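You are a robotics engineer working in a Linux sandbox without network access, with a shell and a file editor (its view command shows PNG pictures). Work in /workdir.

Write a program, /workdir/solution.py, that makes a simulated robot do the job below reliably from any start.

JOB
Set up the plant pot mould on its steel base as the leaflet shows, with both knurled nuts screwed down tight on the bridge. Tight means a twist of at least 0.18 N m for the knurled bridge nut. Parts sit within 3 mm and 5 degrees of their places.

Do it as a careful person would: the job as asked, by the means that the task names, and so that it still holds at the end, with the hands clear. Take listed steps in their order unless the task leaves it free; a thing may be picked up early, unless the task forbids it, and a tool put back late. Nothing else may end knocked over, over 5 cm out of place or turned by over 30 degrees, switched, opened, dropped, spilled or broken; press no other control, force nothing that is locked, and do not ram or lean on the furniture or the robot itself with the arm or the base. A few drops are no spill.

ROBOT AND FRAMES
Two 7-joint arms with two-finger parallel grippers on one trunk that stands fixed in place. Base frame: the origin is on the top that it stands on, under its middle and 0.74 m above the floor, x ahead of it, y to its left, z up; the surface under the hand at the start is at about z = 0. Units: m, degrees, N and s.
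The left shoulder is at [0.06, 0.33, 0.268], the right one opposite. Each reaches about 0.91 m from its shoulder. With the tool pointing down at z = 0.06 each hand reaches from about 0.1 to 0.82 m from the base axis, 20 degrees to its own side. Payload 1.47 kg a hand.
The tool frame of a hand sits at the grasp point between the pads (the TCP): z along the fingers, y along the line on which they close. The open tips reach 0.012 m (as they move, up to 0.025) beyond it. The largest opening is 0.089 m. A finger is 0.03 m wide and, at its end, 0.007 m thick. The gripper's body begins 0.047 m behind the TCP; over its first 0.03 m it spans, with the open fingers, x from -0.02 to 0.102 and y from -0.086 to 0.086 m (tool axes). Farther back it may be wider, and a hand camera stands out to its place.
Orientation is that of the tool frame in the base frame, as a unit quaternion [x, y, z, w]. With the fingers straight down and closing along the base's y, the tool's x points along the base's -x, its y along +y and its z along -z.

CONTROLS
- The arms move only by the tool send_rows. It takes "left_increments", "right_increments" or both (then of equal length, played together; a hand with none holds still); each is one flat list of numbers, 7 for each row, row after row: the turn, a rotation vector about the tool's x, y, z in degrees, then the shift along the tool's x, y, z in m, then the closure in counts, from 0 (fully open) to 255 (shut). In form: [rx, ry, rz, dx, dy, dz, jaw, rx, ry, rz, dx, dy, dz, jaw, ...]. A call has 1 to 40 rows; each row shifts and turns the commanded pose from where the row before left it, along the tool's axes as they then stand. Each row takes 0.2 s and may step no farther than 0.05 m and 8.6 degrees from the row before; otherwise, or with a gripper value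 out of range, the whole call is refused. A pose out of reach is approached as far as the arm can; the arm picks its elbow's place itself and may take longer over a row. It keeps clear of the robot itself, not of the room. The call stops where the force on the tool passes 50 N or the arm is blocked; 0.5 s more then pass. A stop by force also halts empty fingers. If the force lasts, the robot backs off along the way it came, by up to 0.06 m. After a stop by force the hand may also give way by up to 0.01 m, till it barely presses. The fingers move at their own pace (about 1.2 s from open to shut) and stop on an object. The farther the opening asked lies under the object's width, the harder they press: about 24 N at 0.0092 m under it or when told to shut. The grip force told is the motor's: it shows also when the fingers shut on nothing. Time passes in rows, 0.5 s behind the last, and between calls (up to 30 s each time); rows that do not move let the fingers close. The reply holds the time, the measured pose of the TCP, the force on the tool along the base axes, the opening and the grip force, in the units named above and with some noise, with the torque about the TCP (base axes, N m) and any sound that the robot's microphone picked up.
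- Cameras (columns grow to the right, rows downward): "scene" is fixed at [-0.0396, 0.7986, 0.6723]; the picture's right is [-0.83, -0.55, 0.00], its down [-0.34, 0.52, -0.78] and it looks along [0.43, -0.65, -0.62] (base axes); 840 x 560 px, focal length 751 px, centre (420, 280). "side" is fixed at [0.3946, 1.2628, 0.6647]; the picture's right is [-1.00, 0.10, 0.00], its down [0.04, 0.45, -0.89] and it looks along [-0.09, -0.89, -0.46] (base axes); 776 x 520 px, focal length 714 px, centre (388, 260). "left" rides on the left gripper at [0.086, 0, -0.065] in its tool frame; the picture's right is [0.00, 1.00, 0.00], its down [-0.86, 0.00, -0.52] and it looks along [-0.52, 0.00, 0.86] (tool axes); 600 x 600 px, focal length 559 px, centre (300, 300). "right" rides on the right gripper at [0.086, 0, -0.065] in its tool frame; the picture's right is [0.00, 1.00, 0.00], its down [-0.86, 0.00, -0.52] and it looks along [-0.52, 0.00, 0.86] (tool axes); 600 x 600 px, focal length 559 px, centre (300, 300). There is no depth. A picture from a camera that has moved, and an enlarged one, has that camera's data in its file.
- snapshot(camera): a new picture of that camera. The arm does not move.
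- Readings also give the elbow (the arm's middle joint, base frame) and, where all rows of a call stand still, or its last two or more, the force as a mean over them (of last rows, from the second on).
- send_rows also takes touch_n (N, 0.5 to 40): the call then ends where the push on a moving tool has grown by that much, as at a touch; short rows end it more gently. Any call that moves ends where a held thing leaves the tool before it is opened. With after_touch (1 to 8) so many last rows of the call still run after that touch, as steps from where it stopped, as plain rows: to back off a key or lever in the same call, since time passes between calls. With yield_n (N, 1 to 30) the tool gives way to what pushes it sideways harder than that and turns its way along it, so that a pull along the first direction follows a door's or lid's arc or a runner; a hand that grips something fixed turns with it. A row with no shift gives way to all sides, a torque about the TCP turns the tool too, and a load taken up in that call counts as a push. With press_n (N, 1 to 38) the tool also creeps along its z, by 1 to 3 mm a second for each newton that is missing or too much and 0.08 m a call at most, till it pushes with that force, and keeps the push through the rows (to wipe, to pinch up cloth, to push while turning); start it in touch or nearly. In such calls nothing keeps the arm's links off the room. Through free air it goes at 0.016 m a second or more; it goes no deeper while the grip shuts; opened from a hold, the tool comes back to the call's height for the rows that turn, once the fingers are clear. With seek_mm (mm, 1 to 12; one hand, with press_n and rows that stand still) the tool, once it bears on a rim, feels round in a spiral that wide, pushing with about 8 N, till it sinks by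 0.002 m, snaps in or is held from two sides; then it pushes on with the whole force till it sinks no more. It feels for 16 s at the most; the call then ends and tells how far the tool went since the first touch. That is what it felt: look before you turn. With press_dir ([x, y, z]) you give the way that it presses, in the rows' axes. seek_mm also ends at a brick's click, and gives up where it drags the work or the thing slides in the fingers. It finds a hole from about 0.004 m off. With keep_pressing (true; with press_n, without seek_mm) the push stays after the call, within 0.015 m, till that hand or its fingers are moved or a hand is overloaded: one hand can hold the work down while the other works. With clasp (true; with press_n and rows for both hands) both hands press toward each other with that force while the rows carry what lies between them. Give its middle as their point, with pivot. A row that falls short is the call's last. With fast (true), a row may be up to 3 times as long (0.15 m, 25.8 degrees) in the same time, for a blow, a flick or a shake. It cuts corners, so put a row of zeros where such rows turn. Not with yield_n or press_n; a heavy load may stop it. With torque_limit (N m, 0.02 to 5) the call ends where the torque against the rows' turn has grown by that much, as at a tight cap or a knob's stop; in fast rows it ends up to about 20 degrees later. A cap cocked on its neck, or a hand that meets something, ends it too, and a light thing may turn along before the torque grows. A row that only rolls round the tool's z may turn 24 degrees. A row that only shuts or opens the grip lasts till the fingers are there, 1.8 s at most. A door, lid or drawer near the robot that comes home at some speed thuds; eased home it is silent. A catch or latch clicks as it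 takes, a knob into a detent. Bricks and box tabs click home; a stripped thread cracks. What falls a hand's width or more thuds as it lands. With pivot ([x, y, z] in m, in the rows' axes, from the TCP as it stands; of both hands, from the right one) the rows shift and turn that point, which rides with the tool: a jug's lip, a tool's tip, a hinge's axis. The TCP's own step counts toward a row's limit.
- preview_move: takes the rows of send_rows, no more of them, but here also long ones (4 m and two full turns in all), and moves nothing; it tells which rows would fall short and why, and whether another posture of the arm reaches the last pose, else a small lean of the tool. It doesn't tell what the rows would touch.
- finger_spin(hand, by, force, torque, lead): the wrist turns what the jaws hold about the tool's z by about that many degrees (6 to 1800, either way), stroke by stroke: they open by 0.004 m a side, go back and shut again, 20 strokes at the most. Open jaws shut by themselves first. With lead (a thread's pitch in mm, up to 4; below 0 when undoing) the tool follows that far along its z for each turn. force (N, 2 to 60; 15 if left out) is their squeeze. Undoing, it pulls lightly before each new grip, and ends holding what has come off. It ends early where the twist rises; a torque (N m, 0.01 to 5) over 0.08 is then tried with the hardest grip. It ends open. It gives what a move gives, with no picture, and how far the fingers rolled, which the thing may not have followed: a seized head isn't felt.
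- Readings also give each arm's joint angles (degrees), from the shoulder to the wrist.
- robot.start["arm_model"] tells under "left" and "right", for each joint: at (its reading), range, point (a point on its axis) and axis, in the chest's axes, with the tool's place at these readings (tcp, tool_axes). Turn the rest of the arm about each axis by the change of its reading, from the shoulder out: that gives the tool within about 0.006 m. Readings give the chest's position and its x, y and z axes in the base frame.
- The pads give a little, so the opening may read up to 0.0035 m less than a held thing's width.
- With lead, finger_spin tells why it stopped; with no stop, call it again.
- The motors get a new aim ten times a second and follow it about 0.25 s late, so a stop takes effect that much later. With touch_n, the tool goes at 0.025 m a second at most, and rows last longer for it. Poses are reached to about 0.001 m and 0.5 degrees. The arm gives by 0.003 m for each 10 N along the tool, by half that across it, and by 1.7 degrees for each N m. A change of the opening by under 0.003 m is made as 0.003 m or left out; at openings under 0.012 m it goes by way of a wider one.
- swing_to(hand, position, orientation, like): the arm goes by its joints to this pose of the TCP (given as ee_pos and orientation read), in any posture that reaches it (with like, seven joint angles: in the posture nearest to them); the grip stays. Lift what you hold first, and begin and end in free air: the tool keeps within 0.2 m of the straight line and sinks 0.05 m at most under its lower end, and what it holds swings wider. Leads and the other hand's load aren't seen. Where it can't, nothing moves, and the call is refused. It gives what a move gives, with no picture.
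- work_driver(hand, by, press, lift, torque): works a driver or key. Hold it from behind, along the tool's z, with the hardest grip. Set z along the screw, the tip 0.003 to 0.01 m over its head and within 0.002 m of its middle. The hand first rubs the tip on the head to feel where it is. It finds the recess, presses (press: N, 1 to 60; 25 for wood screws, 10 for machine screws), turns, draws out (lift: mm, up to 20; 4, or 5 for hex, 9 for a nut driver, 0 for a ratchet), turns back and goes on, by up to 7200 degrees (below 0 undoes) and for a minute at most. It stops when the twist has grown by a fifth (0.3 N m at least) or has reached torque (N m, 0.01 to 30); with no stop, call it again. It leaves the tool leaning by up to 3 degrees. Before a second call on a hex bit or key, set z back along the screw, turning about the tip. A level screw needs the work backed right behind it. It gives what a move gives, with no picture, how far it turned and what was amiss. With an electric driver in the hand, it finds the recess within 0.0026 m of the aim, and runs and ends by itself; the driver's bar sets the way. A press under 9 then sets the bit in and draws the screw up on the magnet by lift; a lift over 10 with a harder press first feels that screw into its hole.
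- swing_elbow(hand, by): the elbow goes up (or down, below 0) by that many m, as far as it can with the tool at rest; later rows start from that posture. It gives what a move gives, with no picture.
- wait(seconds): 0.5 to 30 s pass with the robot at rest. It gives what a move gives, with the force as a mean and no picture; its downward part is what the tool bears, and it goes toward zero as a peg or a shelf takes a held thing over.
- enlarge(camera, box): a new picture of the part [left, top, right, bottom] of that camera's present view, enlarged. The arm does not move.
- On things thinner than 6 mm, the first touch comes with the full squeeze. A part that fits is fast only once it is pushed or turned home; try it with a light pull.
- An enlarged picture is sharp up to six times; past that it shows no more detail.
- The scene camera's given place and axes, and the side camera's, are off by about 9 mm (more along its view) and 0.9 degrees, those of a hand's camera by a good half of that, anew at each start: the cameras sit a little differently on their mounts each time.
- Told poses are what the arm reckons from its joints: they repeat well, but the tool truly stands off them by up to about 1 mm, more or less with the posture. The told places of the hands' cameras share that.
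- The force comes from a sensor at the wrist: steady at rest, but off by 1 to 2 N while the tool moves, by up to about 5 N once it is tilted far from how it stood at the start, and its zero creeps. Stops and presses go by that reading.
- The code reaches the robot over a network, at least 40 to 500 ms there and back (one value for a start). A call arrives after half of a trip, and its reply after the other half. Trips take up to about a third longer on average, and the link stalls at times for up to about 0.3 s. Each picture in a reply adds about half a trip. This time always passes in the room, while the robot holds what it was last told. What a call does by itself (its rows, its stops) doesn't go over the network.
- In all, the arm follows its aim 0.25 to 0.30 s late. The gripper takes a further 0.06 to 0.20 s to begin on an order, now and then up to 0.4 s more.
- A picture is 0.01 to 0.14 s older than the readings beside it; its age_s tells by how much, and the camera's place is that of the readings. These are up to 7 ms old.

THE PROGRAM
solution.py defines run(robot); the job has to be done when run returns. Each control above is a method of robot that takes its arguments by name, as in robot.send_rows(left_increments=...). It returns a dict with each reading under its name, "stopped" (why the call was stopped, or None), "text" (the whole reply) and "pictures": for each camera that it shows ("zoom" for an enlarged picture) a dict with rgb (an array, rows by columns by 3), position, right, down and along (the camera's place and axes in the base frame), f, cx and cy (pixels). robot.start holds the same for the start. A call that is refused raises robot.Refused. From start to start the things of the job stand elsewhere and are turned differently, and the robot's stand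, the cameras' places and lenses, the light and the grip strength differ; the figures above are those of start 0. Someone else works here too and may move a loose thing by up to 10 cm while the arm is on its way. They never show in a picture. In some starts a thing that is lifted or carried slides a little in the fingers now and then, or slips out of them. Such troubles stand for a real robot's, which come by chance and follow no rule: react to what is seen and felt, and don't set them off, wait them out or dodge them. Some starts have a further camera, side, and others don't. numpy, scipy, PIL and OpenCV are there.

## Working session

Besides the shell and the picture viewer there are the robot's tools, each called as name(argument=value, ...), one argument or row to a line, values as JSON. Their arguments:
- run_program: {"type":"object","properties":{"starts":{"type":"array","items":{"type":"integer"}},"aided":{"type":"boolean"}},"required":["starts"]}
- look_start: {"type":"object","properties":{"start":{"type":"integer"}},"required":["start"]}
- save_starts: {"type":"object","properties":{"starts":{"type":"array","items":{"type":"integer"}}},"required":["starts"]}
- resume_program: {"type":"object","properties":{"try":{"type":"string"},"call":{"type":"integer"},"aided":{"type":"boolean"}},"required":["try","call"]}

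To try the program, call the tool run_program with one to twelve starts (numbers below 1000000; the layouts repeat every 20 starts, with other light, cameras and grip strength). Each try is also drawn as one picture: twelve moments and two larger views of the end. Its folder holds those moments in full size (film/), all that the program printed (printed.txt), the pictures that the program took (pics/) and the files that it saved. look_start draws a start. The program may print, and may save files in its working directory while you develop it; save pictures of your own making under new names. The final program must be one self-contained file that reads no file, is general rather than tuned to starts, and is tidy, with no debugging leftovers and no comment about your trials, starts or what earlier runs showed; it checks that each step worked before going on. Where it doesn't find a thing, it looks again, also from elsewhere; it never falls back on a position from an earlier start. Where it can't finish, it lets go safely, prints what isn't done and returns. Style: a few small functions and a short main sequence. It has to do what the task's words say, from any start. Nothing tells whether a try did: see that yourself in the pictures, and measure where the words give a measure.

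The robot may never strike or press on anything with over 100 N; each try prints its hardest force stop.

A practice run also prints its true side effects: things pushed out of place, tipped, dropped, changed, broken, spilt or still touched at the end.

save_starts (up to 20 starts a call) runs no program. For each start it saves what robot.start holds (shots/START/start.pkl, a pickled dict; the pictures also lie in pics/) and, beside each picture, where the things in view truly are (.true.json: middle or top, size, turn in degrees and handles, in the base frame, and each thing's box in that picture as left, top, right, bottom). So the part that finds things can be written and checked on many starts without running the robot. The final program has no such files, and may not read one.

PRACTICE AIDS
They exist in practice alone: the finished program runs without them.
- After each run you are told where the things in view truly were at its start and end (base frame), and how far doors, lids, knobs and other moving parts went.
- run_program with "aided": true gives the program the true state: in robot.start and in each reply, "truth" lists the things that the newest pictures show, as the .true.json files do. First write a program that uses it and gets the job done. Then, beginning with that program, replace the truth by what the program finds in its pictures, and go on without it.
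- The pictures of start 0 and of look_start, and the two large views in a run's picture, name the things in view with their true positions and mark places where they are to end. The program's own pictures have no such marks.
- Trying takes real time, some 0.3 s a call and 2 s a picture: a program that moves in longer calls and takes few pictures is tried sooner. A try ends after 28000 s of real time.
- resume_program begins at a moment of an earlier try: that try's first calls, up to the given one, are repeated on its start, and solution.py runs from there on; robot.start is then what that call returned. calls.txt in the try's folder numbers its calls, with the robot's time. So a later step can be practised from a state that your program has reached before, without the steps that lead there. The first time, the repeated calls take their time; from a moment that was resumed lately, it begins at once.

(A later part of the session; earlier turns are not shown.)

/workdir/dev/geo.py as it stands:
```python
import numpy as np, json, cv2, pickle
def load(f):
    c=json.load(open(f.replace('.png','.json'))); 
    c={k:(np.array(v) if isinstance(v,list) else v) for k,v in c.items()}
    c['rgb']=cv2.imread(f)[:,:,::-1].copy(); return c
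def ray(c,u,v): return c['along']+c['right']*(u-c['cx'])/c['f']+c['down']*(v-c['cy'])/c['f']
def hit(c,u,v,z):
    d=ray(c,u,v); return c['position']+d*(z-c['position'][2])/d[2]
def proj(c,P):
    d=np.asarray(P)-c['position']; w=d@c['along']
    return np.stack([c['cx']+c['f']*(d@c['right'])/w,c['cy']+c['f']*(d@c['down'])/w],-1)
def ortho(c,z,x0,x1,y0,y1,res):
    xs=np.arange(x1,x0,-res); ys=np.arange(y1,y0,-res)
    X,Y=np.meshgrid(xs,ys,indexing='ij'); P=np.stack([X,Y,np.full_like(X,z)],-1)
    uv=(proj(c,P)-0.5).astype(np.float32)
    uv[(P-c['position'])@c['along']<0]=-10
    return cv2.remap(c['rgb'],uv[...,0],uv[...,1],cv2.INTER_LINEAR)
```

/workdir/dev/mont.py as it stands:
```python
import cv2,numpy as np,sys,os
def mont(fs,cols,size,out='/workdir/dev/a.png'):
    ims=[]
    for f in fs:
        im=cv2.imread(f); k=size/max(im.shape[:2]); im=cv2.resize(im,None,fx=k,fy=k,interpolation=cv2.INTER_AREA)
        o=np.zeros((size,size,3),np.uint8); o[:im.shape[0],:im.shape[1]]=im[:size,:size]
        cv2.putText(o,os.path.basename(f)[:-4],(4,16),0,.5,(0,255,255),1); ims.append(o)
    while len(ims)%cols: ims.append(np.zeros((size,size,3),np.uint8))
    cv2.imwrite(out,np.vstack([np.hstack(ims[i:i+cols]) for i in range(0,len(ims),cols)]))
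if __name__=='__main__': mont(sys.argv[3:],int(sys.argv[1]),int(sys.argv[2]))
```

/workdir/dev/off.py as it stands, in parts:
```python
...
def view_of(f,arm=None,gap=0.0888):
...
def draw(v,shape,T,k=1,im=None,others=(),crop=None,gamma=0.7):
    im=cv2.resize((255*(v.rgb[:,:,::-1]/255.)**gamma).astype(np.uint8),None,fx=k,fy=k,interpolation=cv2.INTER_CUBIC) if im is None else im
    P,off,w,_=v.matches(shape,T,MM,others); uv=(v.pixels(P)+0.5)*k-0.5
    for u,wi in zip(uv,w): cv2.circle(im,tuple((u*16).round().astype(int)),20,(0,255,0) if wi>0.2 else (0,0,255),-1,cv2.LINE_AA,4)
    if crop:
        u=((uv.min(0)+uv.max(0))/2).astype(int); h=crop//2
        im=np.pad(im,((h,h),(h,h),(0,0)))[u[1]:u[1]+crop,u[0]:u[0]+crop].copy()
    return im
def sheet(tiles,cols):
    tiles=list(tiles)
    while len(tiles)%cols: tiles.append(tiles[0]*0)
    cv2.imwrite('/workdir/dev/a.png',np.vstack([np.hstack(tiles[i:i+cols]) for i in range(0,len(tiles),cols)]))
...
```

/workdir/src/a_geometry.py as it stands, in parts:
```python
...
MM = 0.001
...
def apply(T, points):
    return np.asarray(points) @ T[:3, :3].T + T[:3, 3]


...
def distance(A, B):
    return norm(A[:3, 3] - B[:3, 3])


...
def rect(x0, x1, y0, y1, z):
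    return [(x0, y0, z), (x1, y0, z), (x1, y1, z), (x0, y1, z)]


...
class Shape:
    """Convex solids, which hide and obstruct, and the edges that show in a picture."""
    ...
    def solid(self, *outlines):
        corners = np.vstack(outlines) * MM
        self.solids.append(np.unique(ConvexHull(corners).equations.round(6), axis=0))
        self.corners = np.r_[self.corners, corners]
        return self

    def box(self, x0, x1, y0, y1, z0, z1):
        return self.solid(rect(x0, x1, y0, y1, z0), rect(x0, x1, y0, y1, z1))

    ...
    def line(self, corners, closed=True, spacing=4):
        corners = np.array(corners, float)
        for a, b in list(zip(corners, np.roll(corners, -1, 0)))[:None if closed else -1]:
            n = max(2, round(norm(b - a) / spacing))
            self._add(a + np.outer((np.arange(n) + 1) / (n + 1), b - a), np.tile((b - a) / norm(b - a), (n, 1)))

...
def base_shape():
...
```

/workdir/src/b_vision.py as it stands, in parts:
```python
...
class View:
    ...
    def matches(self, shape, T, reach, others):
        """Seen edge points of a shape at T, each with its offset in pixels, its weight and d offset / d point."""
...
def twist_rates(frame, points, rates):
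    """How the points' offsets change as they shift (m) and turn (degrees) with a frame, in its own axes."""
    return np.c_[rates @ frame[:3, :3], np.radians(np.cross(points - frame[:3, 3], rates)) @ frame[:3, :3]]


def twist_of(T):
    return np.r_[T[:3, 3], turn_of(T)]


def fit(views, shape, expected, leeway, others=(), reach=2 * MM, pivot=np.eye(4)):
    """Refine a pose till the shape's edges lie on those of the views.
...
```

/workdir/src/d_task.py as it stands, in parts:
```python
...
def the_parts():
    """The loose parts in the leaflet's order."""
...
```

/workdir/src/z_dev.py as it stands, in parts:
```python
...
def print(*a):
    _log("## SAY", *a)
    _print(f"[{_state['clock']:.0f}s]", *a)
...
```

View /workdir/dev/a.png

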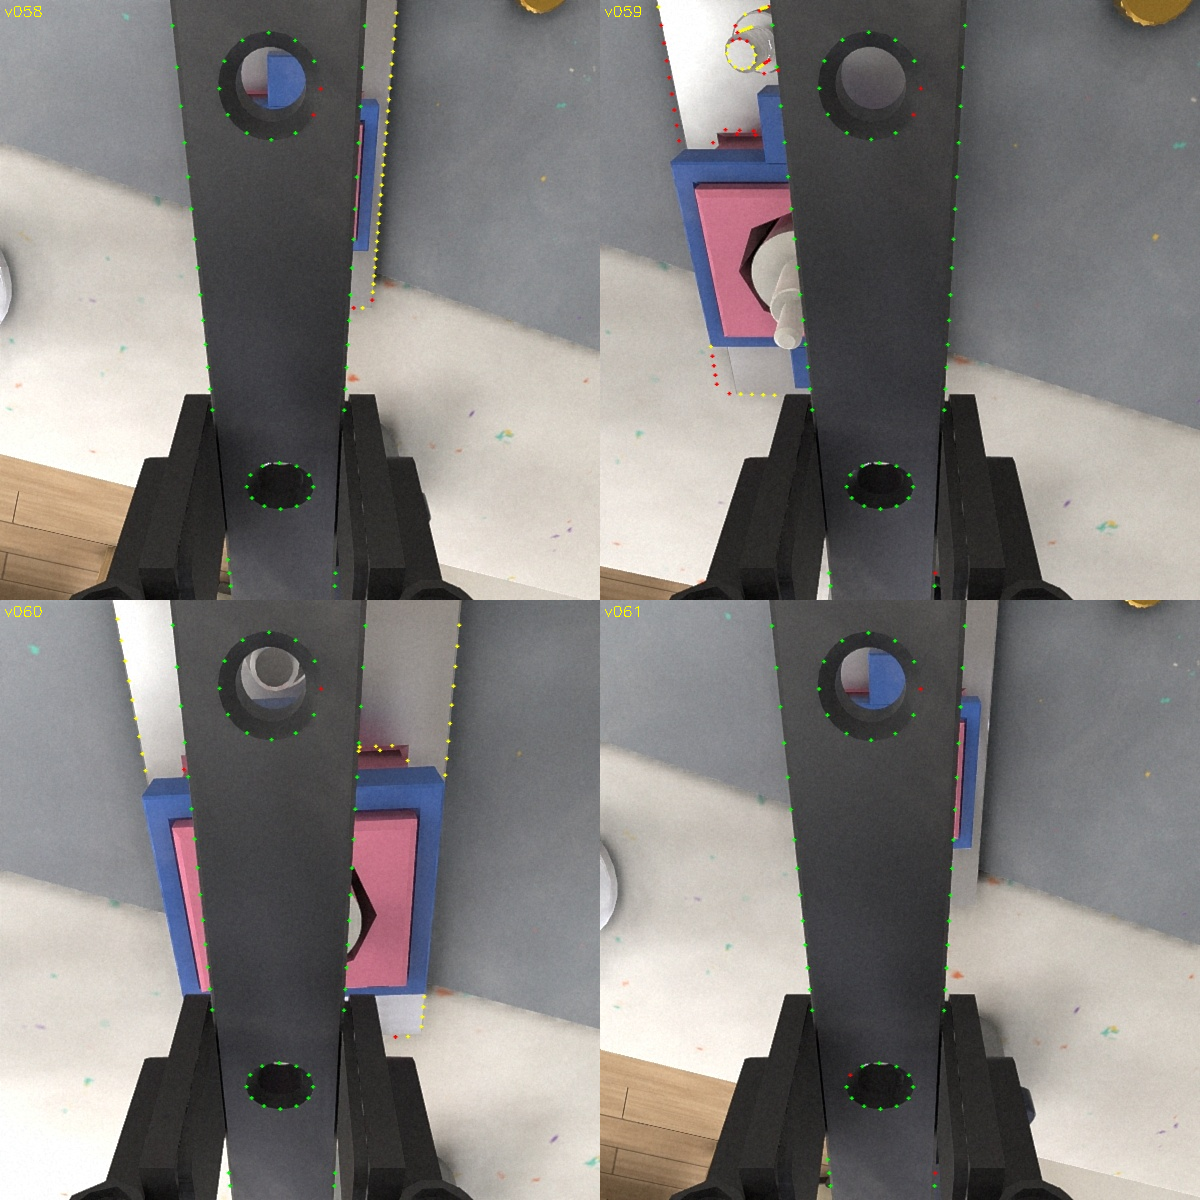

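```bash
cd /workdir && sed -n '/## take core/,/## take bridge/p' runs/015_start9/log.txt | grep -v "fit v" | cut -c1-220; cat runs/015_start9/printed.txt | tail -30; ls runs/015_start9 | head -20; cat dev/off.py
```

```text
[500s 770r] ## take core right
[501s 772r]   right at [ 375.4 -246.8   81.4] yaw -150.0 tilt [-0.  0.] F [-0.2 -0.3 -0.2] gap 15.8 J7 -20 
[504s 777r]   left at [509.4 331.4 329.9] yaw -180.0 tilt [ 0.11 -0.11] F [ 0.   0.2 -0.3] gap 88.9 J7 -0 
[507s 781r]   right at [ 375.3 -246.6  269.9] yaw -150.0 tilt [0.11 0.03] F [ 0.  -0.2 -0.9] gap 15.8 J7 -22 
[509s 784r]   right at [225.  126.2 270.4] yaw -159.2 tilt [ 0.01 -0.7 ] F [-0.2 -0.2 -0.8] gap 15.8 J7 50 
[510s 785r]   right at [225.2 125.7 270.5] yaw -159.2 tilt [ 0.01 -0.7 ] F [-0.1 -0.2 -0.8] gap 15.8 J7 50 
[510s 786r] view 52 right tool [225.2 125.7 270.5] yaw -159.2 tilt [ 0.01 -0.7 ] gap 15.8
[510s 787r] #  hold v52 core [ 0.5 -0.2 -0.  -0.2 -0.2 -0. ] in tool [-0.2 -0.1 -0.   0.2 -0.1 -0. ]
[510s 787r]    settle v52 base q 0.38 [225.8 125.6   8.9] yaw 21.0 tilt [-0.  0.] by [-0.1 -0.   0.5  0.3  0.7  0.1]
[517s 796r]   right at [226.3 125.8 153.8] yaw -159.2 tilt [-0.23 -0.04] F [ 0.2 -0.2 -0.6] gap 15.8 J7 49 
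[518s 797r]   right at [226.3 125.8 154.1] yaw -159.2 tilt [-0.23 -0.04] F [ 0.2 -0.2 -0.6] gap 15.8 J7 49 
[518s 798r] view 53 right tool [226.3 125.8 154.1] yaw -159.2 tilt [-0.23 -0.04] gap 15.8
[518s 798r] #  hold v53 core [ 0.5 -0.2  0.4 -0.4  0.  -0. ] in tool [-0.6 -0.   0.4  0.4  0.2 -0. ]
[518s 799r]    settle v53 base q 0.57 [224.  125.    9.2] yaw 20.9 tilt [-0.59  0.04] by [-1.9  0.1  0.2 -0.5  0.2 -0.1]
[522s 804r]   right at [225.  126.  117.8] yaw -159.3 tilt [-0.74  0.21] F [-0.3 -0.4 -0.6] gap 15.8 J7 50 
[523s 806r]   right at [225.1 126.2 118.1] yaw -159.3 tilt [-0.74  0.21] F [-0.3 -0.4 -0.6] gap 15.8 J7 50 
[523s 807r] view 54 right tool [225.1 126.2 118.1] yaw -159.3 tilt [-0.74  0.21] gap 15.8
[523s 807r] #  hold v54 core [-0.2 -0.6  1.2 -1.1  1.1 -0. ] in tool [-1.4  0.   1.2  0.4  1.5 -0. ]
[523s 807r]    settle v54 base q 0.79 [225.2 125.4   8.5] yaw 21.2 tilt [-0.25 -0.57] by [ 1.3 -0.  -0.7  0.1 -0.7  0.3]
[525s 809r]   right at [225.6 126.5 116.6] yaw -158.7 tilt [-1.23  0.35] F [-0.1 -0.4 -1. ] gap 15.8 J7 49 
[528s 814r]   right at [225.4 126.5 102.3] yaw -158.7 tilt [-1.21  0.24] F [-0.5 -1.5  3.8] gap 15.8 J7 49 
[528s 814r] #  seat error core [ 0.3  0.1 -1.8 -0.  -0.4  0.1]
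[528s 814r] ## in core True (0, 0) [ 0.3  0.1 -1.8 -0.  -0.4  0.1]
[530s 817r]   right at [225.4 126.4 102.2] yaw -158.7 tilt [-1.21  0.24] F [ 0.1 -0.4 -0.3] gap 29.9 J7 49 
[532s 819r]   right at [225.4 125.6 140. ] yaw -158.7 tilt [-1.12  0.37] F [-0.2 -0.2 -0.2] gap 29.9 J7 49 
[533s 820r]   right at [225.4 125.6 139.8] yaw -158.7 tilt [-1.21  0.24] F [-0.2 -0.3 -0.2] gap 29.9 J7 49 
[533s 821r] view 55 right tool [225.4 125.6 139.8] yaw -158.7 tilt [-1.21  0.24] gap 29.9
[533s 822r]    settle v55 base q 0.73 [225.4 125.5   8.8] yaw 21.2 tilt [-0.14 -0.59] by [ 0.2  0.   0.3  0.1 -0.1 -0. ]
[533s 822r]    settle v55 core q 0.49 [223.8 125.   31. ] yaw -8.7 tilt [ 0.11 -0.25] by [-1.4 -0.8  2.3  0.3  0.8 -0. ]
[533s 822r] #  seat error core [-1.2 -0.8  0.2  0.2  0.4  0.2]
[536s 824r]   right at [225.6 125.6 270.5] yaw -158.7 tilt [-1.12  0.37] F [-0.4 -0.6 -0.6] gap 29.9 J7 49 
[539s 825r]   right at [ 430.1 -330.5  330.4] yaw -179.9 tilt [0.23 0.11] F [-0.3 -0.3 -0.2] gap 29.9 J7 -0 
[542s 828r]   left at [429.5 116.8 269.8] yaw 90.2 tilt [ 0.   -0.16] F [-0.1  0.1 -0.4] gap 88.9 J7 -60 
[543s 829r]   left at [429.6 116.7 269.8] yaw 90.2 tilt [ 0.   -0.16] F [ 0.1  0.2 -0.2] gap 38.5 J7 -60 
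[545s 830r]   left at [429.6 116.7 269.8] yaw 90.2 tilt [ 0.   -0.16] F [ 0.1  0.1 -0.3] gap 38.5 J7 -60 
[545s 830r] view 56 left tool [429.6 116.7 269.8] yaw 90.2 tilt [ 0.   -0.16] gap 38.5
[545s 831r]    settle v56 bridge q 0.77 [428.9 116.   19. ] yaw 90.1 tilt [-0.  0.] by [ 0.1  0.1  0.1  0.  -0.  -0.2]
[554s 837r]   left at [429.4 116.   64.8] yaw 90.2 tilt [ 0.   -0.16] F [0.  0.1 0. ] gap 38.5 J7 -59 
[556s 838r]   left at [429.4 116.   65.1] yaw 90.2 tilt [ 0.   -0.16] F [ 0.  -0.1  0.1] gap 38.5 J7 -59 
[556s 839r] view 57 left tool [429.4 116.   65.1] yaw 90.2 tilt [ 0.   -0.16] gap 38.5
[556s 839r]    settle v57 bridge q 0.80 [429.2 115.8  18.9] yaw 90.0 tilt [0.01 0.  ] by [-0.2 -0.3 -0.1 -0.  -0.  -0.1]
[558s 841r]   left at [429.3 116.   44.1] yaw 90.2 tilt [ 0.   -0.16] F [-0.1  0.  -0.1] gap 38.5 J7 -58 
[558s 841r] ## take bridge left
[58s] Looking again: the half isn't where it was.
[319s] Looking again: the half isn't in the fingers.
insert failed bridge (0, 0)
[589s] Looking again: the base isn't where it was.
[606s] Looking again: the bridge isn't in the fingers.
[705s] Looking again: the bridge can't be seen.
[824s] Looking again: the bridge can't be seen.
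[939s] Looking again: the bridge can't be seen.
[1053s] Looking again: the bridge can't be seen.
[1170s] Looking again: the bridge can't be seen.
[1282s] Looking again: the bridge can't be seen.
[1393s] Looking again: the bridge can't be seen.
[1507s] Looking again: the bridge can't be seen.
[1529s] Not done: bridge, nut, nut
calls.txt
film
film.png
fits.pkl
log.txt
pics
printed.txt
solution.py
v001.jpg
v001.pkl
v002.jpg
v002.pkl
v003.jpg
v003.pkl
v004.jpg
v004.pkl
v005.jpg
v005.pkl
v006.jpg
v006.pkl
"""offline helpers"""
import sys,json,glob,time,pickle,numpy as np,cv2
sys.path.insert(0,'/workdir/dev')
from geo import load
for f in ('a_geometry','b_vision','c_arm','d_task'): exec(open(f'/workdir/src/{f}.py').read())
np.set_printoptions(precision=2,suppress=True,linewidth=200)
K=np.array([1000,1000,1000,1,1,1])
CAM=pose((0.0863,0,-0.0637),(0,-31.15,0))@spin(90)
class FakeArm:
    def __init__(s): s.mount=pose(CAM[:3,3]@CAM[:3,:3]); s.gap=0.0888
def view_of(f,arm=None,gap=0.0888):
    if f.endswith('.pkl'):
        d=pickle.load(open(f,'rb')); p=dict(d['picture'],rgb=cv2.imdecode(d['png'],1)[:,:,::-1].copy())
        if arm is None: arm=FakeArm(); arm.mount=d['mount']
        arm.pose,arm.gap,arm.side=d['tool'],d['gap'],d['side']
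    else:
        p=load(f); arm=arm or FakeArm(); arm.gap=gap
        T=pose(p['position']); T[:3,:3]=Rotation.from_matrix(np.c_[p['right'],p['down'],p['along']]).as_matrix()
        arm.pose=T@inv(CAM)
    v=View(p,arm); v.rgb=p['rgb']; return v
def truth(start):
    out={}
    for f in glob.glob(f'/workdir/shots/{start%20}/pics/*.true.json'):
        for t in json.load(open(f))['things']: out[(t['name'],tuple(t['centre']))]=t
    return list(out.values())
def draw(v,shape,T,k=1,im=None,others=(),crop=None,gamma=0.7):
    im=cv2.resize((255*(v.rgb[:,:,::-1]/255.)**gamma).astype(np.uint8),None,fx=k,fy=k,interpolation=cv2.INTER_CUBIC) if im is None else im
    P,off,w,_=v.matches(shape,T,MM,others); uv=(v.pixels(P)+0.5)*k-0.5
    for u,wi in zip(uv,w): cv2.circle(im,tuple((u*16).round().astype(int)),20,(0,255,0) if wi>0.2 else (0,0,255),-1,cv2.LINE_AA,4)
    if crop:
        u=((uv.min(0)+uv.max(0))/2).astype(int); h=crop//2
        im=np.pad(im,((h,h),(h,h),(0,0)))[u[1]:u[1]+crop,u[0]:u[0]+crop].copy()
    return im
def sheet(tiles,cols):
    tiles=list(tiles)
    while len(tiles)%cols: tiles.append(tiles[0]*0)
    cv2.imwrite('/workdir/dev/a.png',np.vstack([np.hstack(tiles[i:i+cols]) for i in range(0,len(tiles),cols)]))
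def origin(t):
    T=pose((*t['centre'][:2],t['foot_top_z'][0]))@spin(t['yaw'])
    return T@pose((0,-0.018,0)) if 'half' in t['name'] else T
def show(T):
    u=upright(T); return f"{(T[:3,3]*1000).round(1)} yaw {turn_of(u)[2]:.1f} tilt {turn_of(T@inv(u))[:2].round(2)}"
```

```bash
cd /workdir && python3 dev/mont.py 2 600 runs/015_start9/v052.jpg runs/015_start9/v053.jpg runs/015_start9/v054.jpg runs/015_start9/v055.jpg
```

```text
(no output)
```

View /workdir/dev/a.png

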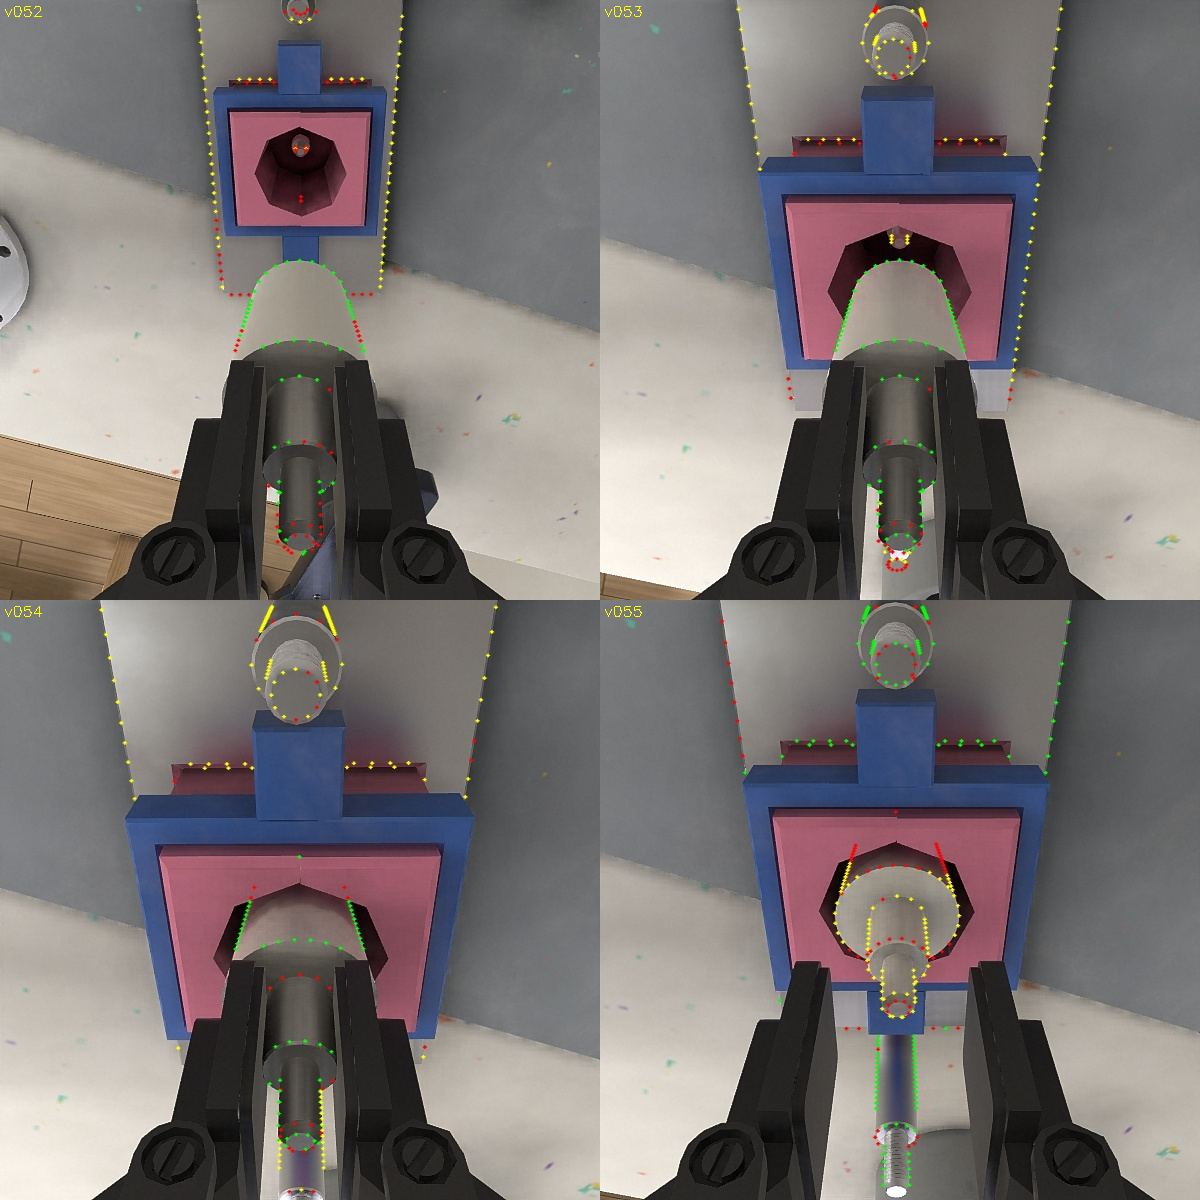

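```bash
cd /workdir && sed -n '/## take half left/,/## take collar/p' runs/015_start16/log.txt | grep -v "fit v" | cut -c1-150 | (head -32; echo ...; tail -32); python3 dev/mont.py 2 600 runs/015_start16/v033.jpg runs/015_start16/v035.jpg runs/015_start16/v036.jpg runs/015_start16/v049.jpg
```

```text
[229s 370r] ## take half left
[231s 374r]   left at [279.7 307.6  66.4] yaw -159.8 tilt [0.32 0.17] F [-0.5  1.1  1.2] gap 57.9 J7 26 
[233s 381r]   left at [279.7 307.3 269.3] yaw -159.8 tilt [0.32 0.17] F [ 0.5 -0.2 -0.8] gap 57.9 J7 26 
[236s 385r]   left at [272.1 190.6 269.9] yaw -105.1 tilt [-0.16  0.02] F [ 0.6 -0.4 -0.4] gap 57.9 J7 107 
[237s 387r]   left at [272.1 190.7 269.8] yaw -105.1 tilt [-0.16  0.02] F [ 0.5 -0.3 -0.3] gap 57.9 J7 107 
[237s 388r] view 34 left tool [272.1 190.7 269.8] yaw -105.1 tilt [-0.16  0.02] gap 57.9
[237s 388r] #  hold v34 half [ 0.3 -0.9  0.1 -2.8 -0.1 -0. ] in tool [-1.8 -0.2 -0.8  0.1  2.8 -0. ]
[237s 388r]    settle v34 base q 0.61 [264.7 172.9   9.2] yaw 165.8 tilt [-0.11  0.2 ] by [ 2.  -0.9 -0.6  0.1 -0.2  0.6]
[244s 400r]   left at [271.8 198.3 138.4] yaw -104.2 tilt [-3.    0.86] F [ 0.8 -0.4 -0.3] gap 57.9 J7 104 
[245s 402r]   left at [272.  198.2 138.8] yaw -104.2 tilt [-3.    0.86] F [ 0.8 -0.3 -0.2] gap 57.9 J7 104 
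[245s 403r] view 35 left tool [272.  198.2 138.8] yaw -104.2 tilt [-3.    0.86] gap 57.9
[245s 403r] #  hold v35 half [ 0.4 -0.9  0.1 -2.8 -0.1 -0.1] in tool [-1.9 -0.3 -0.9  0.1  2.8 -0.1]
[245s 404r]    settle v35 base q 0.57 [264.6 172.7   9.6] yaw 165.7 tilt [-0.18  0.18] by [ 0.1  0.2  0.4  0.1  0.  -0. ]
[248s 412r]   left at [271.2 197.5  83. ] yaw -104.2 tilt [-3.    0.86] F [ 0.3  0.2 -0.9] gap 57.9 J7 103 
[249s 414r]   left at [271.4 197.4  83.3] yaw -104.2 tilt [-3.    0.86] F [ 0.2  0.2 -0.9] gap 57.9 J7 103 
[249s 416r] view 36 left tool [271.4 197.4  83.3] yaw -104.2 tilt [-3.    0.86] gap 57.9
[249s 416r] #  hold v36 half [ 0.4 -0.9  0.1 -2.7 -0.1 -0.1] in tool [-1.9 -0.3 -0.9  0.1  2.7 -0.1]
[249s 416r]    settle v36 base q 0.42 [264.6 172.6   9.1] yaw 165.8 tilt [-0.  0.] by [-0.   0.1 -0.4 -0.2  0.1  0. ]
[251s 420r]   left at [270.6 194.1  81.6] yaw -104.4 tilt [-2.21  0.61] F [1.4 3.5 0.3] gap 57.9 J7 104 
[252s 426r]   left at [270.6 194.3  78.2] yaw -104.2 tilt [-2.37  0.62] F [ 0.9  0.6 -1.2] gap 57.9 J7 104 ["stopped in row 4 (left hand): the force o
[252s 426r] #  seat error half [0.  0.9 3.  0.3 0.2 0.1]
[252s 426r] ## in half False (0, 0) [0.  0.9 3.  0.3 0.2 0.1]
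[255s 433r]   left at [270.2 193.9 270.6] yaw -104.2 tilt [-2.44  0.71] F [ 0.  -0.6 -0.8] gap 57.9 J7 106 
[256s 435r]   left at [270.4 194.  270.3] yaw -104.4 tilt [-2.53  0.65] F [ 0.2 -0.1 -0.9] gap 57.9 J7 106 
[257s 437r]   left at [270.4 194.  270.1] yaw -104.2 tilt [-2.53  0.64] F [ 0.2 -0.2 -0.8] gap 57.9 J7 106 
[257s 439r] view 37 left tool [270.4 194.  270.1] yaw -104.2 tilt [-2.53  0.64] gap 57.9
[257s 440r] #  hold v37 half [ 0.4 -0.9  0.1 -2.8 -0.1 -0.1] in tool [-1.9 -0.3 -0.9  0.1  2.8 -0.1]
[257s 440r]    settle v37 base q 0.62 [264.8 173.    9.2] yaw 165.9 tilt [-0.03  0.03] by [-0.1 -0.4  0.   0.  -0.   0.1]
[264s 456r]   left at [271.4 197.7 139. ] yaw -104.4 tilt [-2.44  0.72] F [ 0.6 -0.3 -0.9] gap 57.9 J7 104 
[265s 458r]   left at [271.7 197.6 139.4] yaw -104.4 tilt [-2.53  0.65] F [ 0.7 -0.3 -0.6] gap 57.9 J7 104 
[265s 459r] view 38 left tool [271.7 197.6 139.4] yaw -104.4 tilt [-2.53  0.65] gap 57.9
[265s 460r] #  hold v38 half [ 0.4 -0.9  0.1 -2.8 -0.2 -0.1] in tool [-1.9 -0.3 -0.9  0.2  2.8 -0.1]
...
[324s 579r]   left at [271.9 198.1 139.7] yaw -104.3 tilt [-2.77  0.76] F [ 0.3 -0.6 -0.5] gap 57.9 J7 102 
[324s 580r] view 47 left tool [271.9 198.1 139.7] yaw -104.3 tilt [-2.77  0.76] gap 57.9
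[324s 580r] #  hold v47 half [ 0.4 -1.   0.1 -2.9 -0.1 -0.1] in tool [-1.9 -0.3 -0.9  0.1  2.9 -0.1]
[324s 581r]    settle v47 base q 0.49 [264.7 172.8   9.6] yaw 165.8 tilt [-0.01  0.03] by [ 0.  -0.1  0.4 -0.   0.   0. ]
[328s 587r]   left at [272.  197.   83.5] yaw -104.3 tilt [-2.77  0.76] F [ 0.1 -0.3 -0.7] gap 57.9 J7 102 
[329s 589r]   left at [272.1 197.   83.8] yaw -104.3 tilt [-2.77  0.76] F [ 0.2 -0.4 -0.7] gap 57.9 J7 102 
[329s 590r] view 48 left tool [272.1 197.   83.8] yaw -104.3 tilt [-2.77  0.76] gap 57.9
[329s 590r] #  hold v48 half [ 0.4 -0.9  0.1 -2.9 -0.1 -0.1] in tool [-1.9 -0.3 -0.9  0.1  2.9 -0.1]
[329s 590r]    settle v48 base q 0.39 [264.6 172.6   9.3] yaw 165.8 tilt [ 0. -0.] by [ 0.1  0.2 -0.3 -0.   0.  -0. ]
[330s 593r]   left at [271.2 194.8  81.1] yaw -104.4 tilt [-2.69  0.67] F [-0.1  0.3 -0.7] gap 57.9 J7 102 
[332s 597r]   left at [271.4 195.   76.7] yaw -104.3 tilt [-2.84  0.85] F [-0.3 -0.4  0.9] gap 57.9 J7 102 ["stopped in row 5 (left hand): the force o
[332s 597r] #  seat error half [ 0.6  1.4  1.5 -0.1  0.2 -0. ]
[332s 597r] ## in half True (0, 1.5) [ 0.6  1.4  1.5 -0.1  0.2 -0. ]
[333s 599r]   left at [271.4 195.   76.7] yaw -104.3 tilt [-2.84  0.85] F [ 0.1 -0.6  0.3] gap 71.5 J7 102 
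[335s 600r]   left at [271.2 195.5 116.7] yaw -104.2 tilt [-2.69  0.66] F [ 0.6 -0.5  0.5] gap 71.5 J7 102 
[336s 601r]   left at [271.2 195.4 116.5] yaw -104.3 tilt [-2.67  0.83] F [ 0.5 -0.5  0.5] gap 71.5 J7 102 
[336s 602r] view 49 left tool [271.2 195.4 116.5] yaw -104.3 tilt [-2.67  0.83] gap 71.5
[336s 602r]    settle v49 base q 0.53 [264.5 172.9   9.5] yaw 165.8 tilt [-0.02  0.02] by [ 0.1 -0.2  0.2  0.  -0.  -0. ]
[336s 603r]    settle v49 half q 0.64 [265.3 173.4  19. ] yaw -14.2 tilt [0.02 0.  ] by [-0.  -0.5 -1.8  0.1 -0.2  0. ]
[336s 603r] #  seat error half [ 0.6  0.7 -0.5  0.  -0.   0. ]
[338s 606r]   left at [270.6 194.7 270. ] yaw -104.2 tilt [-2.69  0.66] F [ 0.4 -0.4  0.1] gap 71.5 J7 104 
[342s 609r]   left at [356.5 426.8 270. ] yaw 140.5 tilt [-0.47  0.05] F [ 0.4 -0.5  0.3] gap 71.5 J7 -58 
[344s 611r]   left at [356.6 426.6 269.9] yaw 140.5 tilt [-0.47  0.05] F [ 0.2 -0.5  0.4] gap 88.3 J7 -57 
[345s 613r]   left at [356.7 426.6 269.9] yaw 140.5 tilt [-0.47  0.05] F [ 0.4 -0.5  0.4] gap 88.3 J7 -57 
[345s 613r] view 50 left tool [356.7 426.6 269.9] yaw 140.5 tilt [-0.47  0.05] gap 88.3
[345s 614r]    settle v50 collar q 0.57 [356.5 426.8   8.8] yaw 140.3 tilt [-0.  0.] by [-0.1 -0.6 -0.1 -0.2 -0.2 -0. ]
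[354s 624r]   left at [357.2 426.4  59.6] yaw 140.4 tilt [-0.11  0.04] F [ 0.2 -0.3  0.5] gap 88.3 J7 -57 
[355s 625r]   left at [357.4 426.4  59.9] yaw 140.4 tilt [0. 0.] F [ 0.2 -0.4  0.5] gap 88.3 J7 -57 
[355s 626r] view 51 left tool [357.4 426.4  59.9] yaw 140.4 tilt [0. 0.] gap 88.3
[355s 627r]    settle v51 collar q 0.66 [357.1 426.4   8.5] yaw 140.3 tilt [-0.01 -0.  ] by [-0.7 -0.1 -0.3  0.   0.  -0. ]
[358s 630r]   left at [357.7 426.9  25.5] yaw 140.4 tilt [0. 0.] F [ 0.5 -0.4  0.4] gap 88.3 J7 -57 
[358s 630r] ## take collar left
```

View /workdir/dev/a.png

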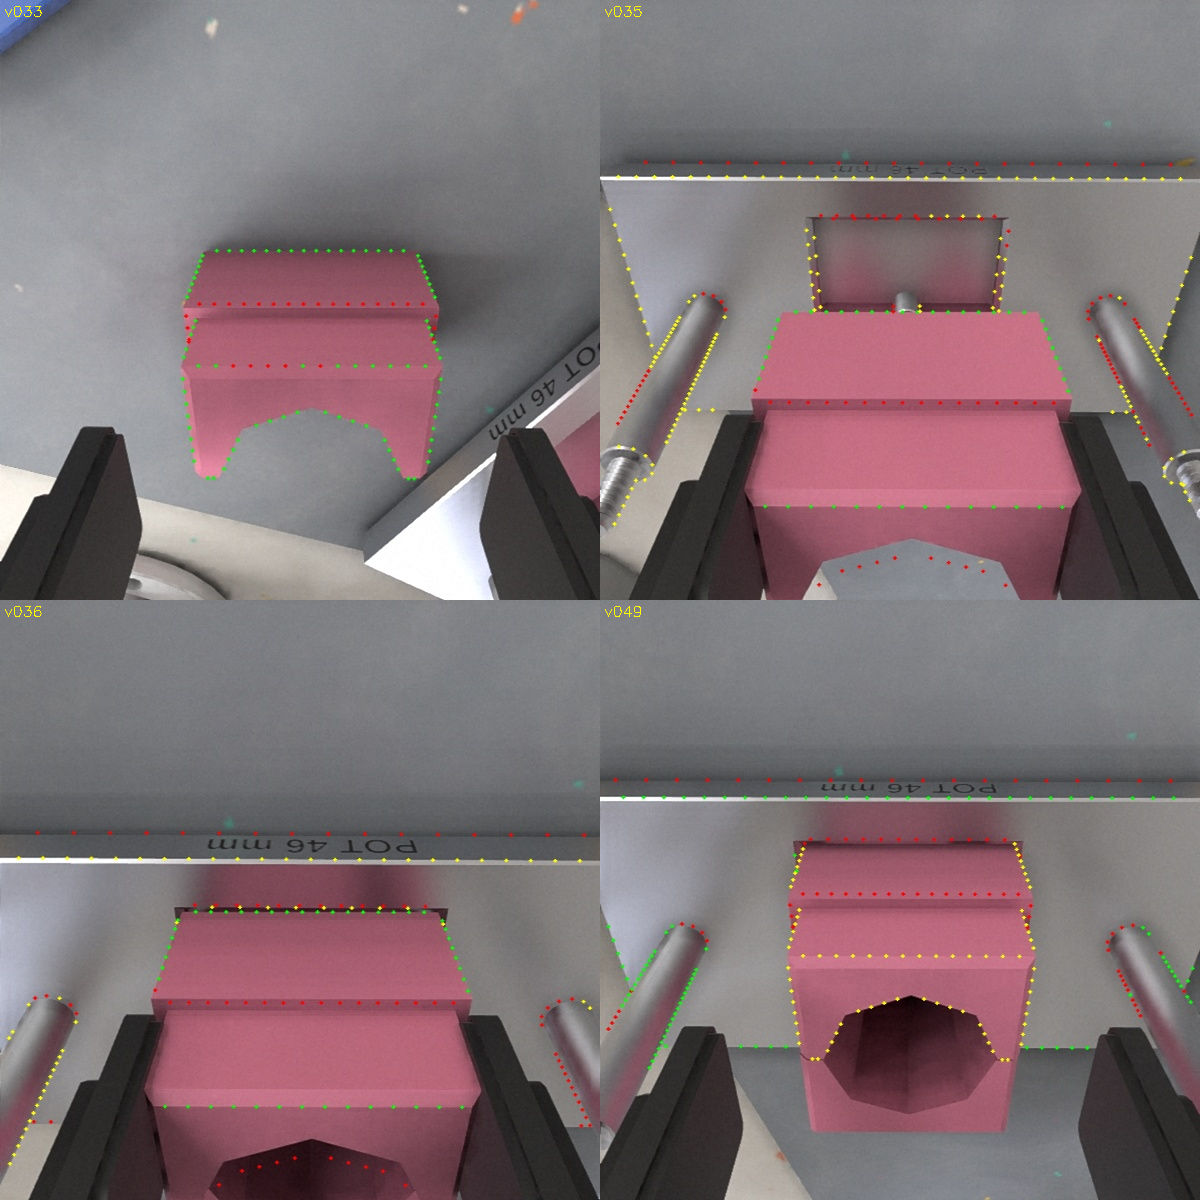

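```bash
cd /workdir && grep -E "fit v3[45]" runs/015_start16/log.txt | cut -c1-170 && cat > dev/t7.py <<'EOF'
from off import *
half=the_parts()[0]
tiles=[]
for f,g in (('015_start16/v034',0),('015_start16/v028',0)):
    v=view_of(f'/workdir/runs/{f}.pkl')
    best=max((fit([v],half.shape,v.tool@inv(gr),[0.7,0.5,0.4,0.3,0.5,0.3],[],pivot=gr)+(i,) for i,gr in enumerate(half.grasps)),key=lambda r:r[1])
    T=v.tool@inv(half.grasps[best[2]])
    print(f,best[1:],twist_of(inv(T)@best[0])*K)
    im=draw(v,half.shape,T,2)
    tiles.append(im[500:1200,200:1000])
sheet(tiles,2)
EOF
cd dev && python3 t7.py
```

```text
[237s 388r]       fit v34 [266.5 171.2 213. ] yaw -15.1 tilt [-0.17  0.13] share 0.35 moved [-0.4  -0.1   0.08 -0.04  0.1   0.04]
[237s 388r]       fit v34 [266.8 172.2 212.9] yaw -15.1 tilt [ 2.52 -0.61] share 0.57 moved [-0.33 -0.31 -0.04 -0.24  0.09  0.04]
[237s 388r]       fit v34 [266.  171.9   8.9] yaw 165.0 tilt [-0.02 -0.02] share 0.24 moved [ 0.5  -0.22 -0.06  0.01  0.02 -0.14]
[237s 388r]       fit v34 [264.7 172.9   9.2] yaw 165.8 tilt [-0.11  0.2 ] share 0.61 moved [-0.42  0.28  0.17  0.15 -0.17 -0.4 ]
[245s 403r]       fit v35 [266.1 176.8  83. ] yaw -14.1 tilt [-0.28  0.31] share 0.58 moved [-0.07  0.    0.    0.01  0.03  0.03]
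[245s 403r]       fit v35 [266.1 177.1  83.4] yaw -14.1 tilt [-0.51  0.37] share 0.57 moved [-0.09 -0.85 -0.49 -0.23  0.04  0.03]
[245s 403r]       fit v35 [264.7 172.8   9.5] yaw 165.8 tilt [-0.01  0.03] share 0.49 moved [ 0.05  0.1   0.51  0.01 -0.02  0.03]
[245s 404r]       fit v35 [264.6 172.7   9.6] yaw 165.7 tilt [-0.18  0.18] share 0.57 moved [ 0.06  0.1   0.58  0.21 -0.13 -0.03]
015_start16/v034 (np.float64(0.35475117517537735), 1) [-0.4  -0.1   0.08 -0.04  0.1   0.04]
015_start16/v028 (np.float64(0.9195906153955926), 0) [-0.1  -0.63 -0.1  -0.11 -0.01 -0.05]
```

View /workdir/dev/a.png

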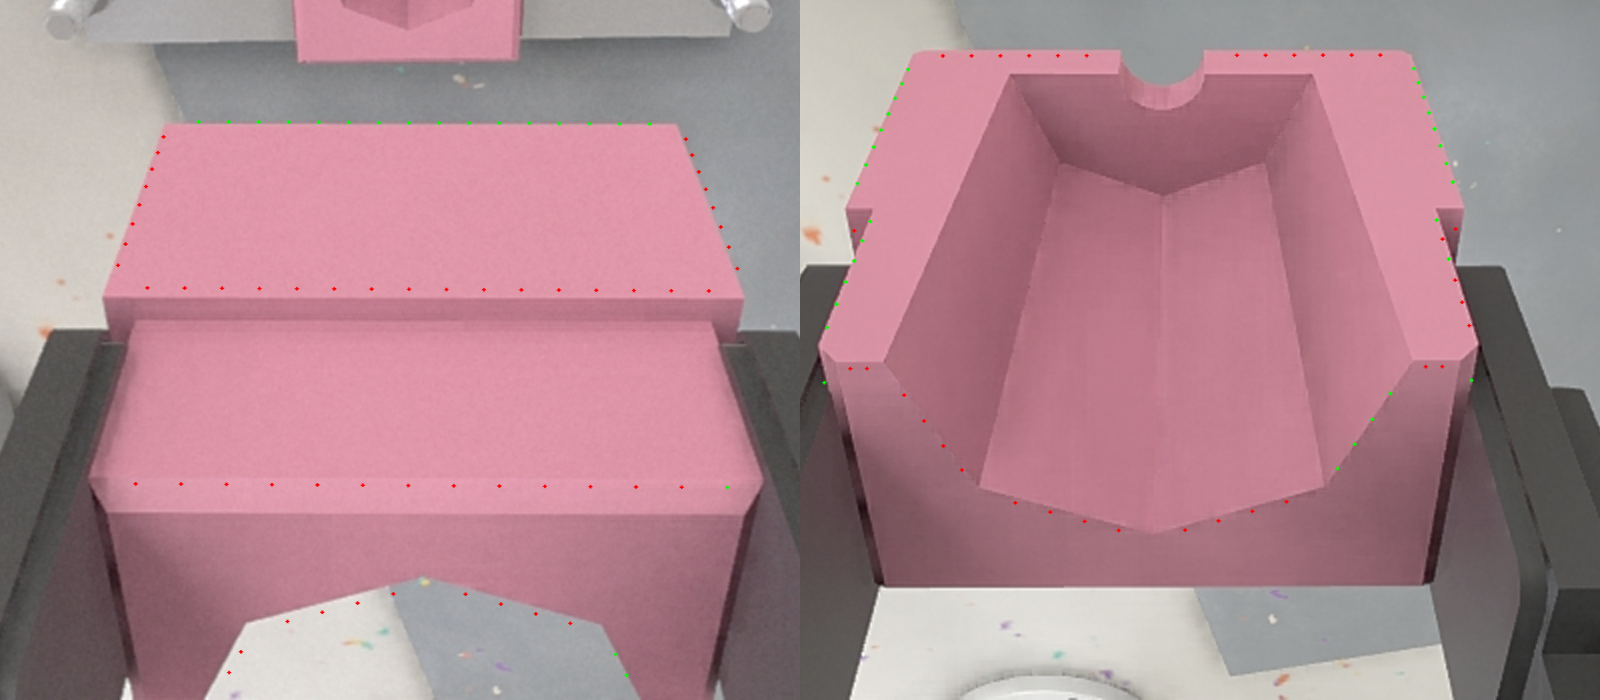

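```bash
cd /workdir && cat > dev/t8.py <<'EOF'
from off import *
from scipy.optimize import least_squares
class O: pass
parts={p.name:p for p in the_parts()}; 
base=O(); base.shape=base_shape()
def half_lines(p):
    zl,zc,zt,r,xl,yl,xu,yu,c=p
    def outline(x, y, z): return [(x, 0, z), (x, y, z), (-x, y, z), (-x, 0, z)]
    L={'bottom':[(6, 0, 0)] + outline(xl, yl, 0) + [(-6, 0, 0)],'ledge':outline(xl,yl,zl),'ledge_in':outline(xu,yu,zl),'chamf':outline(xu,yu,zc),'top':outline(xu-c,yu-c,zt),
       'rim':[(x,y,zt) for x,y in ((-xu+c,0),(-r,0),(-r*.707,r*.707),(0,r),(r*.707,r*.707),(r,0),(xu-c,0))]}
    for k in (1,-1):
        for y in (0,1):
            L[f'vl{k}{y}']=[(k*xl,yl*y,0),(k*xl,yl*y,zl)]; L[f'vu{k}{y}']=[(k*xu,yu*y,zl),(k*xu,yu*y,zc)]
    return L
def shape_of(p,only=None):
    zl,zc,zt,r,xl,yl,xu,yu,c=p
    s = Shape().box(-xl, xl, 23, yl, 0, zl).solid(rect(-xu, xu, 23, yu, zl), rect(-xu, xu, 23, yu, zc), rect(-xu+c, xu-c, 23, yu-c, zt)).box(-xl,xl,0,yl,0,11)
    for k in (1,-1):
        s.box(k*r,k*xl,0,yl,0,zl); s.solid(rect(k*r,k*xu,0,yu,zl),rect(k*r,k*xu,0,yu,zc),rect(k*r,k*(xu-c),0,yu-c,zt))
    for n,l in half_lines(p).items():
        if only is None or n==only: s.line(l,closed=False)
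    return s
p0=np.array([32,54,56,22.7,32,36,29,33,2.])
data=[]
for r in ('015_start16','015_start9'):
    for f in pickle.load(open(f'/workdir/runs/{r}/fits.pkl','rb')):
        if f['name']=='half' and (f.get('held') or f.get('q',0)>0.5) and f['view']>24:
            v=view_of(f'/workdir/runs/{r}/v{f["view"]:03d}.pkl')
            if distance(v.camera,f['T'])<0.22 and not (r=='015_start16' and 36<f['view']<49): data.append((r,f['view'],v,f['T'] if not(r=='015_start16' and 34<=f['view']<=36) else v.tool@inv(parts['half'].grasps[1]),f.get('held')))
print(len(data))
p=p0.copy()
for it in range(5):
    sh=shape_of(p); H=np.eye(len(p))*1e-2; g=np.zeros(len(p)); sc=[]
    for i,(r,n,v,T,held) in enumerate(data):
        T,share=fit([v],sh,T,[1,1,1,0.4,0.4,0.5],[],reach=2*MM); data[i]=(r,n,v,T,held); sc.append(share)
        P,off,w,rates=v.matches(sh,T,MM,[])
        loc=apply(inv(T),P); idx=np.array([np.argmin(norm(sh.points-q,axis=1)) for q in loc])
        Jp=[]
        for k in range(len(p)):
            d=np.zeros(len(p)); d[k]=0.01; s2=shape_of(p+d)
            Jp.append((((s2.points-sh.points)[idx]@T[:3,:3].T)*rates).sum(1)/0.01 if len(s2.points)==len(sh.points) else np.zeros(len(idx)))
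        Jp=np.transpose(Jp); Jt=twist_rates(T,P,rates)
        A=Jt.T*w@Jt+np.diag(1/np.square([MM,MM,MM,.4,.4,.5])); B=Jt.T*w@Jp
        H+=Jp.T*w@Jp-B.T@np.linalg.solve(A,B); g+=Jp.T*w@off-B.T@np.linalg.solve(A,Jt.T*w@off)
    H[4,4]+=1e6;H[6,6]+=1e6
    p=p+np.linalg.solve(H,g); print(p,np.round(sc,2))
sh=shape_of(p)
sheet([cv2.resize(draw(v,sh,T,2,crop=900),(500,500),interpolation=cv2.INTER_AREA) for r,n,v,T,held in data[:12]],4)
EOF
cd dev && python3 t8.py
```

```text
21
[32.   53.73 55.77 22.86 32.   36.11 29.   33.08  2.  ] [0.85 0.94 0.93 0.94 0.87 0.61 0.61 0.55 0.57 0.49 0.9  0.94 0.94 0.94 0.81 0.78 0.59 0.52 0.42 0.52 0.52]
[32.19 53.62 55.65 22.9  32.   36.13 29.   33.11  2.  ] [0.86 0.94 0.94 0.94 0.85 0.62 0.62 0.64 0.64 0.52 0.91 0.94 0.94 0.94 0.8  0.77 0.58 0.52 0.54 0.52 0.53]
[32.31 53.54 55.57 22.91 32.   36.14 29.   33.13  2.  ] [0.88 0.94 0.94 0.94 0.87 0.6  0.66 0.66 0.67 0.66 0.91 0.94 0.94 0.94 0.81 0.78 0.58 0.57 0.55 0.55 0.54]
[32.46 53.49 55.51 22.92 32.   36.14 29.   33.15  2.  ] [0.89 0.94 0.94 0.94 0.87 0.6  0.69 0.67 0.7  0.63 0.94 0.94 0.94 0.94 0.86 0.81 0.58 0.57 0.55 0.55 0.54]
[32.85 53.45 55.48 22.92 32.   36.12 29.   33.15  2.  ] [0.89 0.96 0.96 0.96 0.89 0.59 0.64 0.64 0.65 0.6  0.96 0.94 0.94 0.94 0.85 0.83 0.58 0.56 0.55 0.55 0.57]
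```

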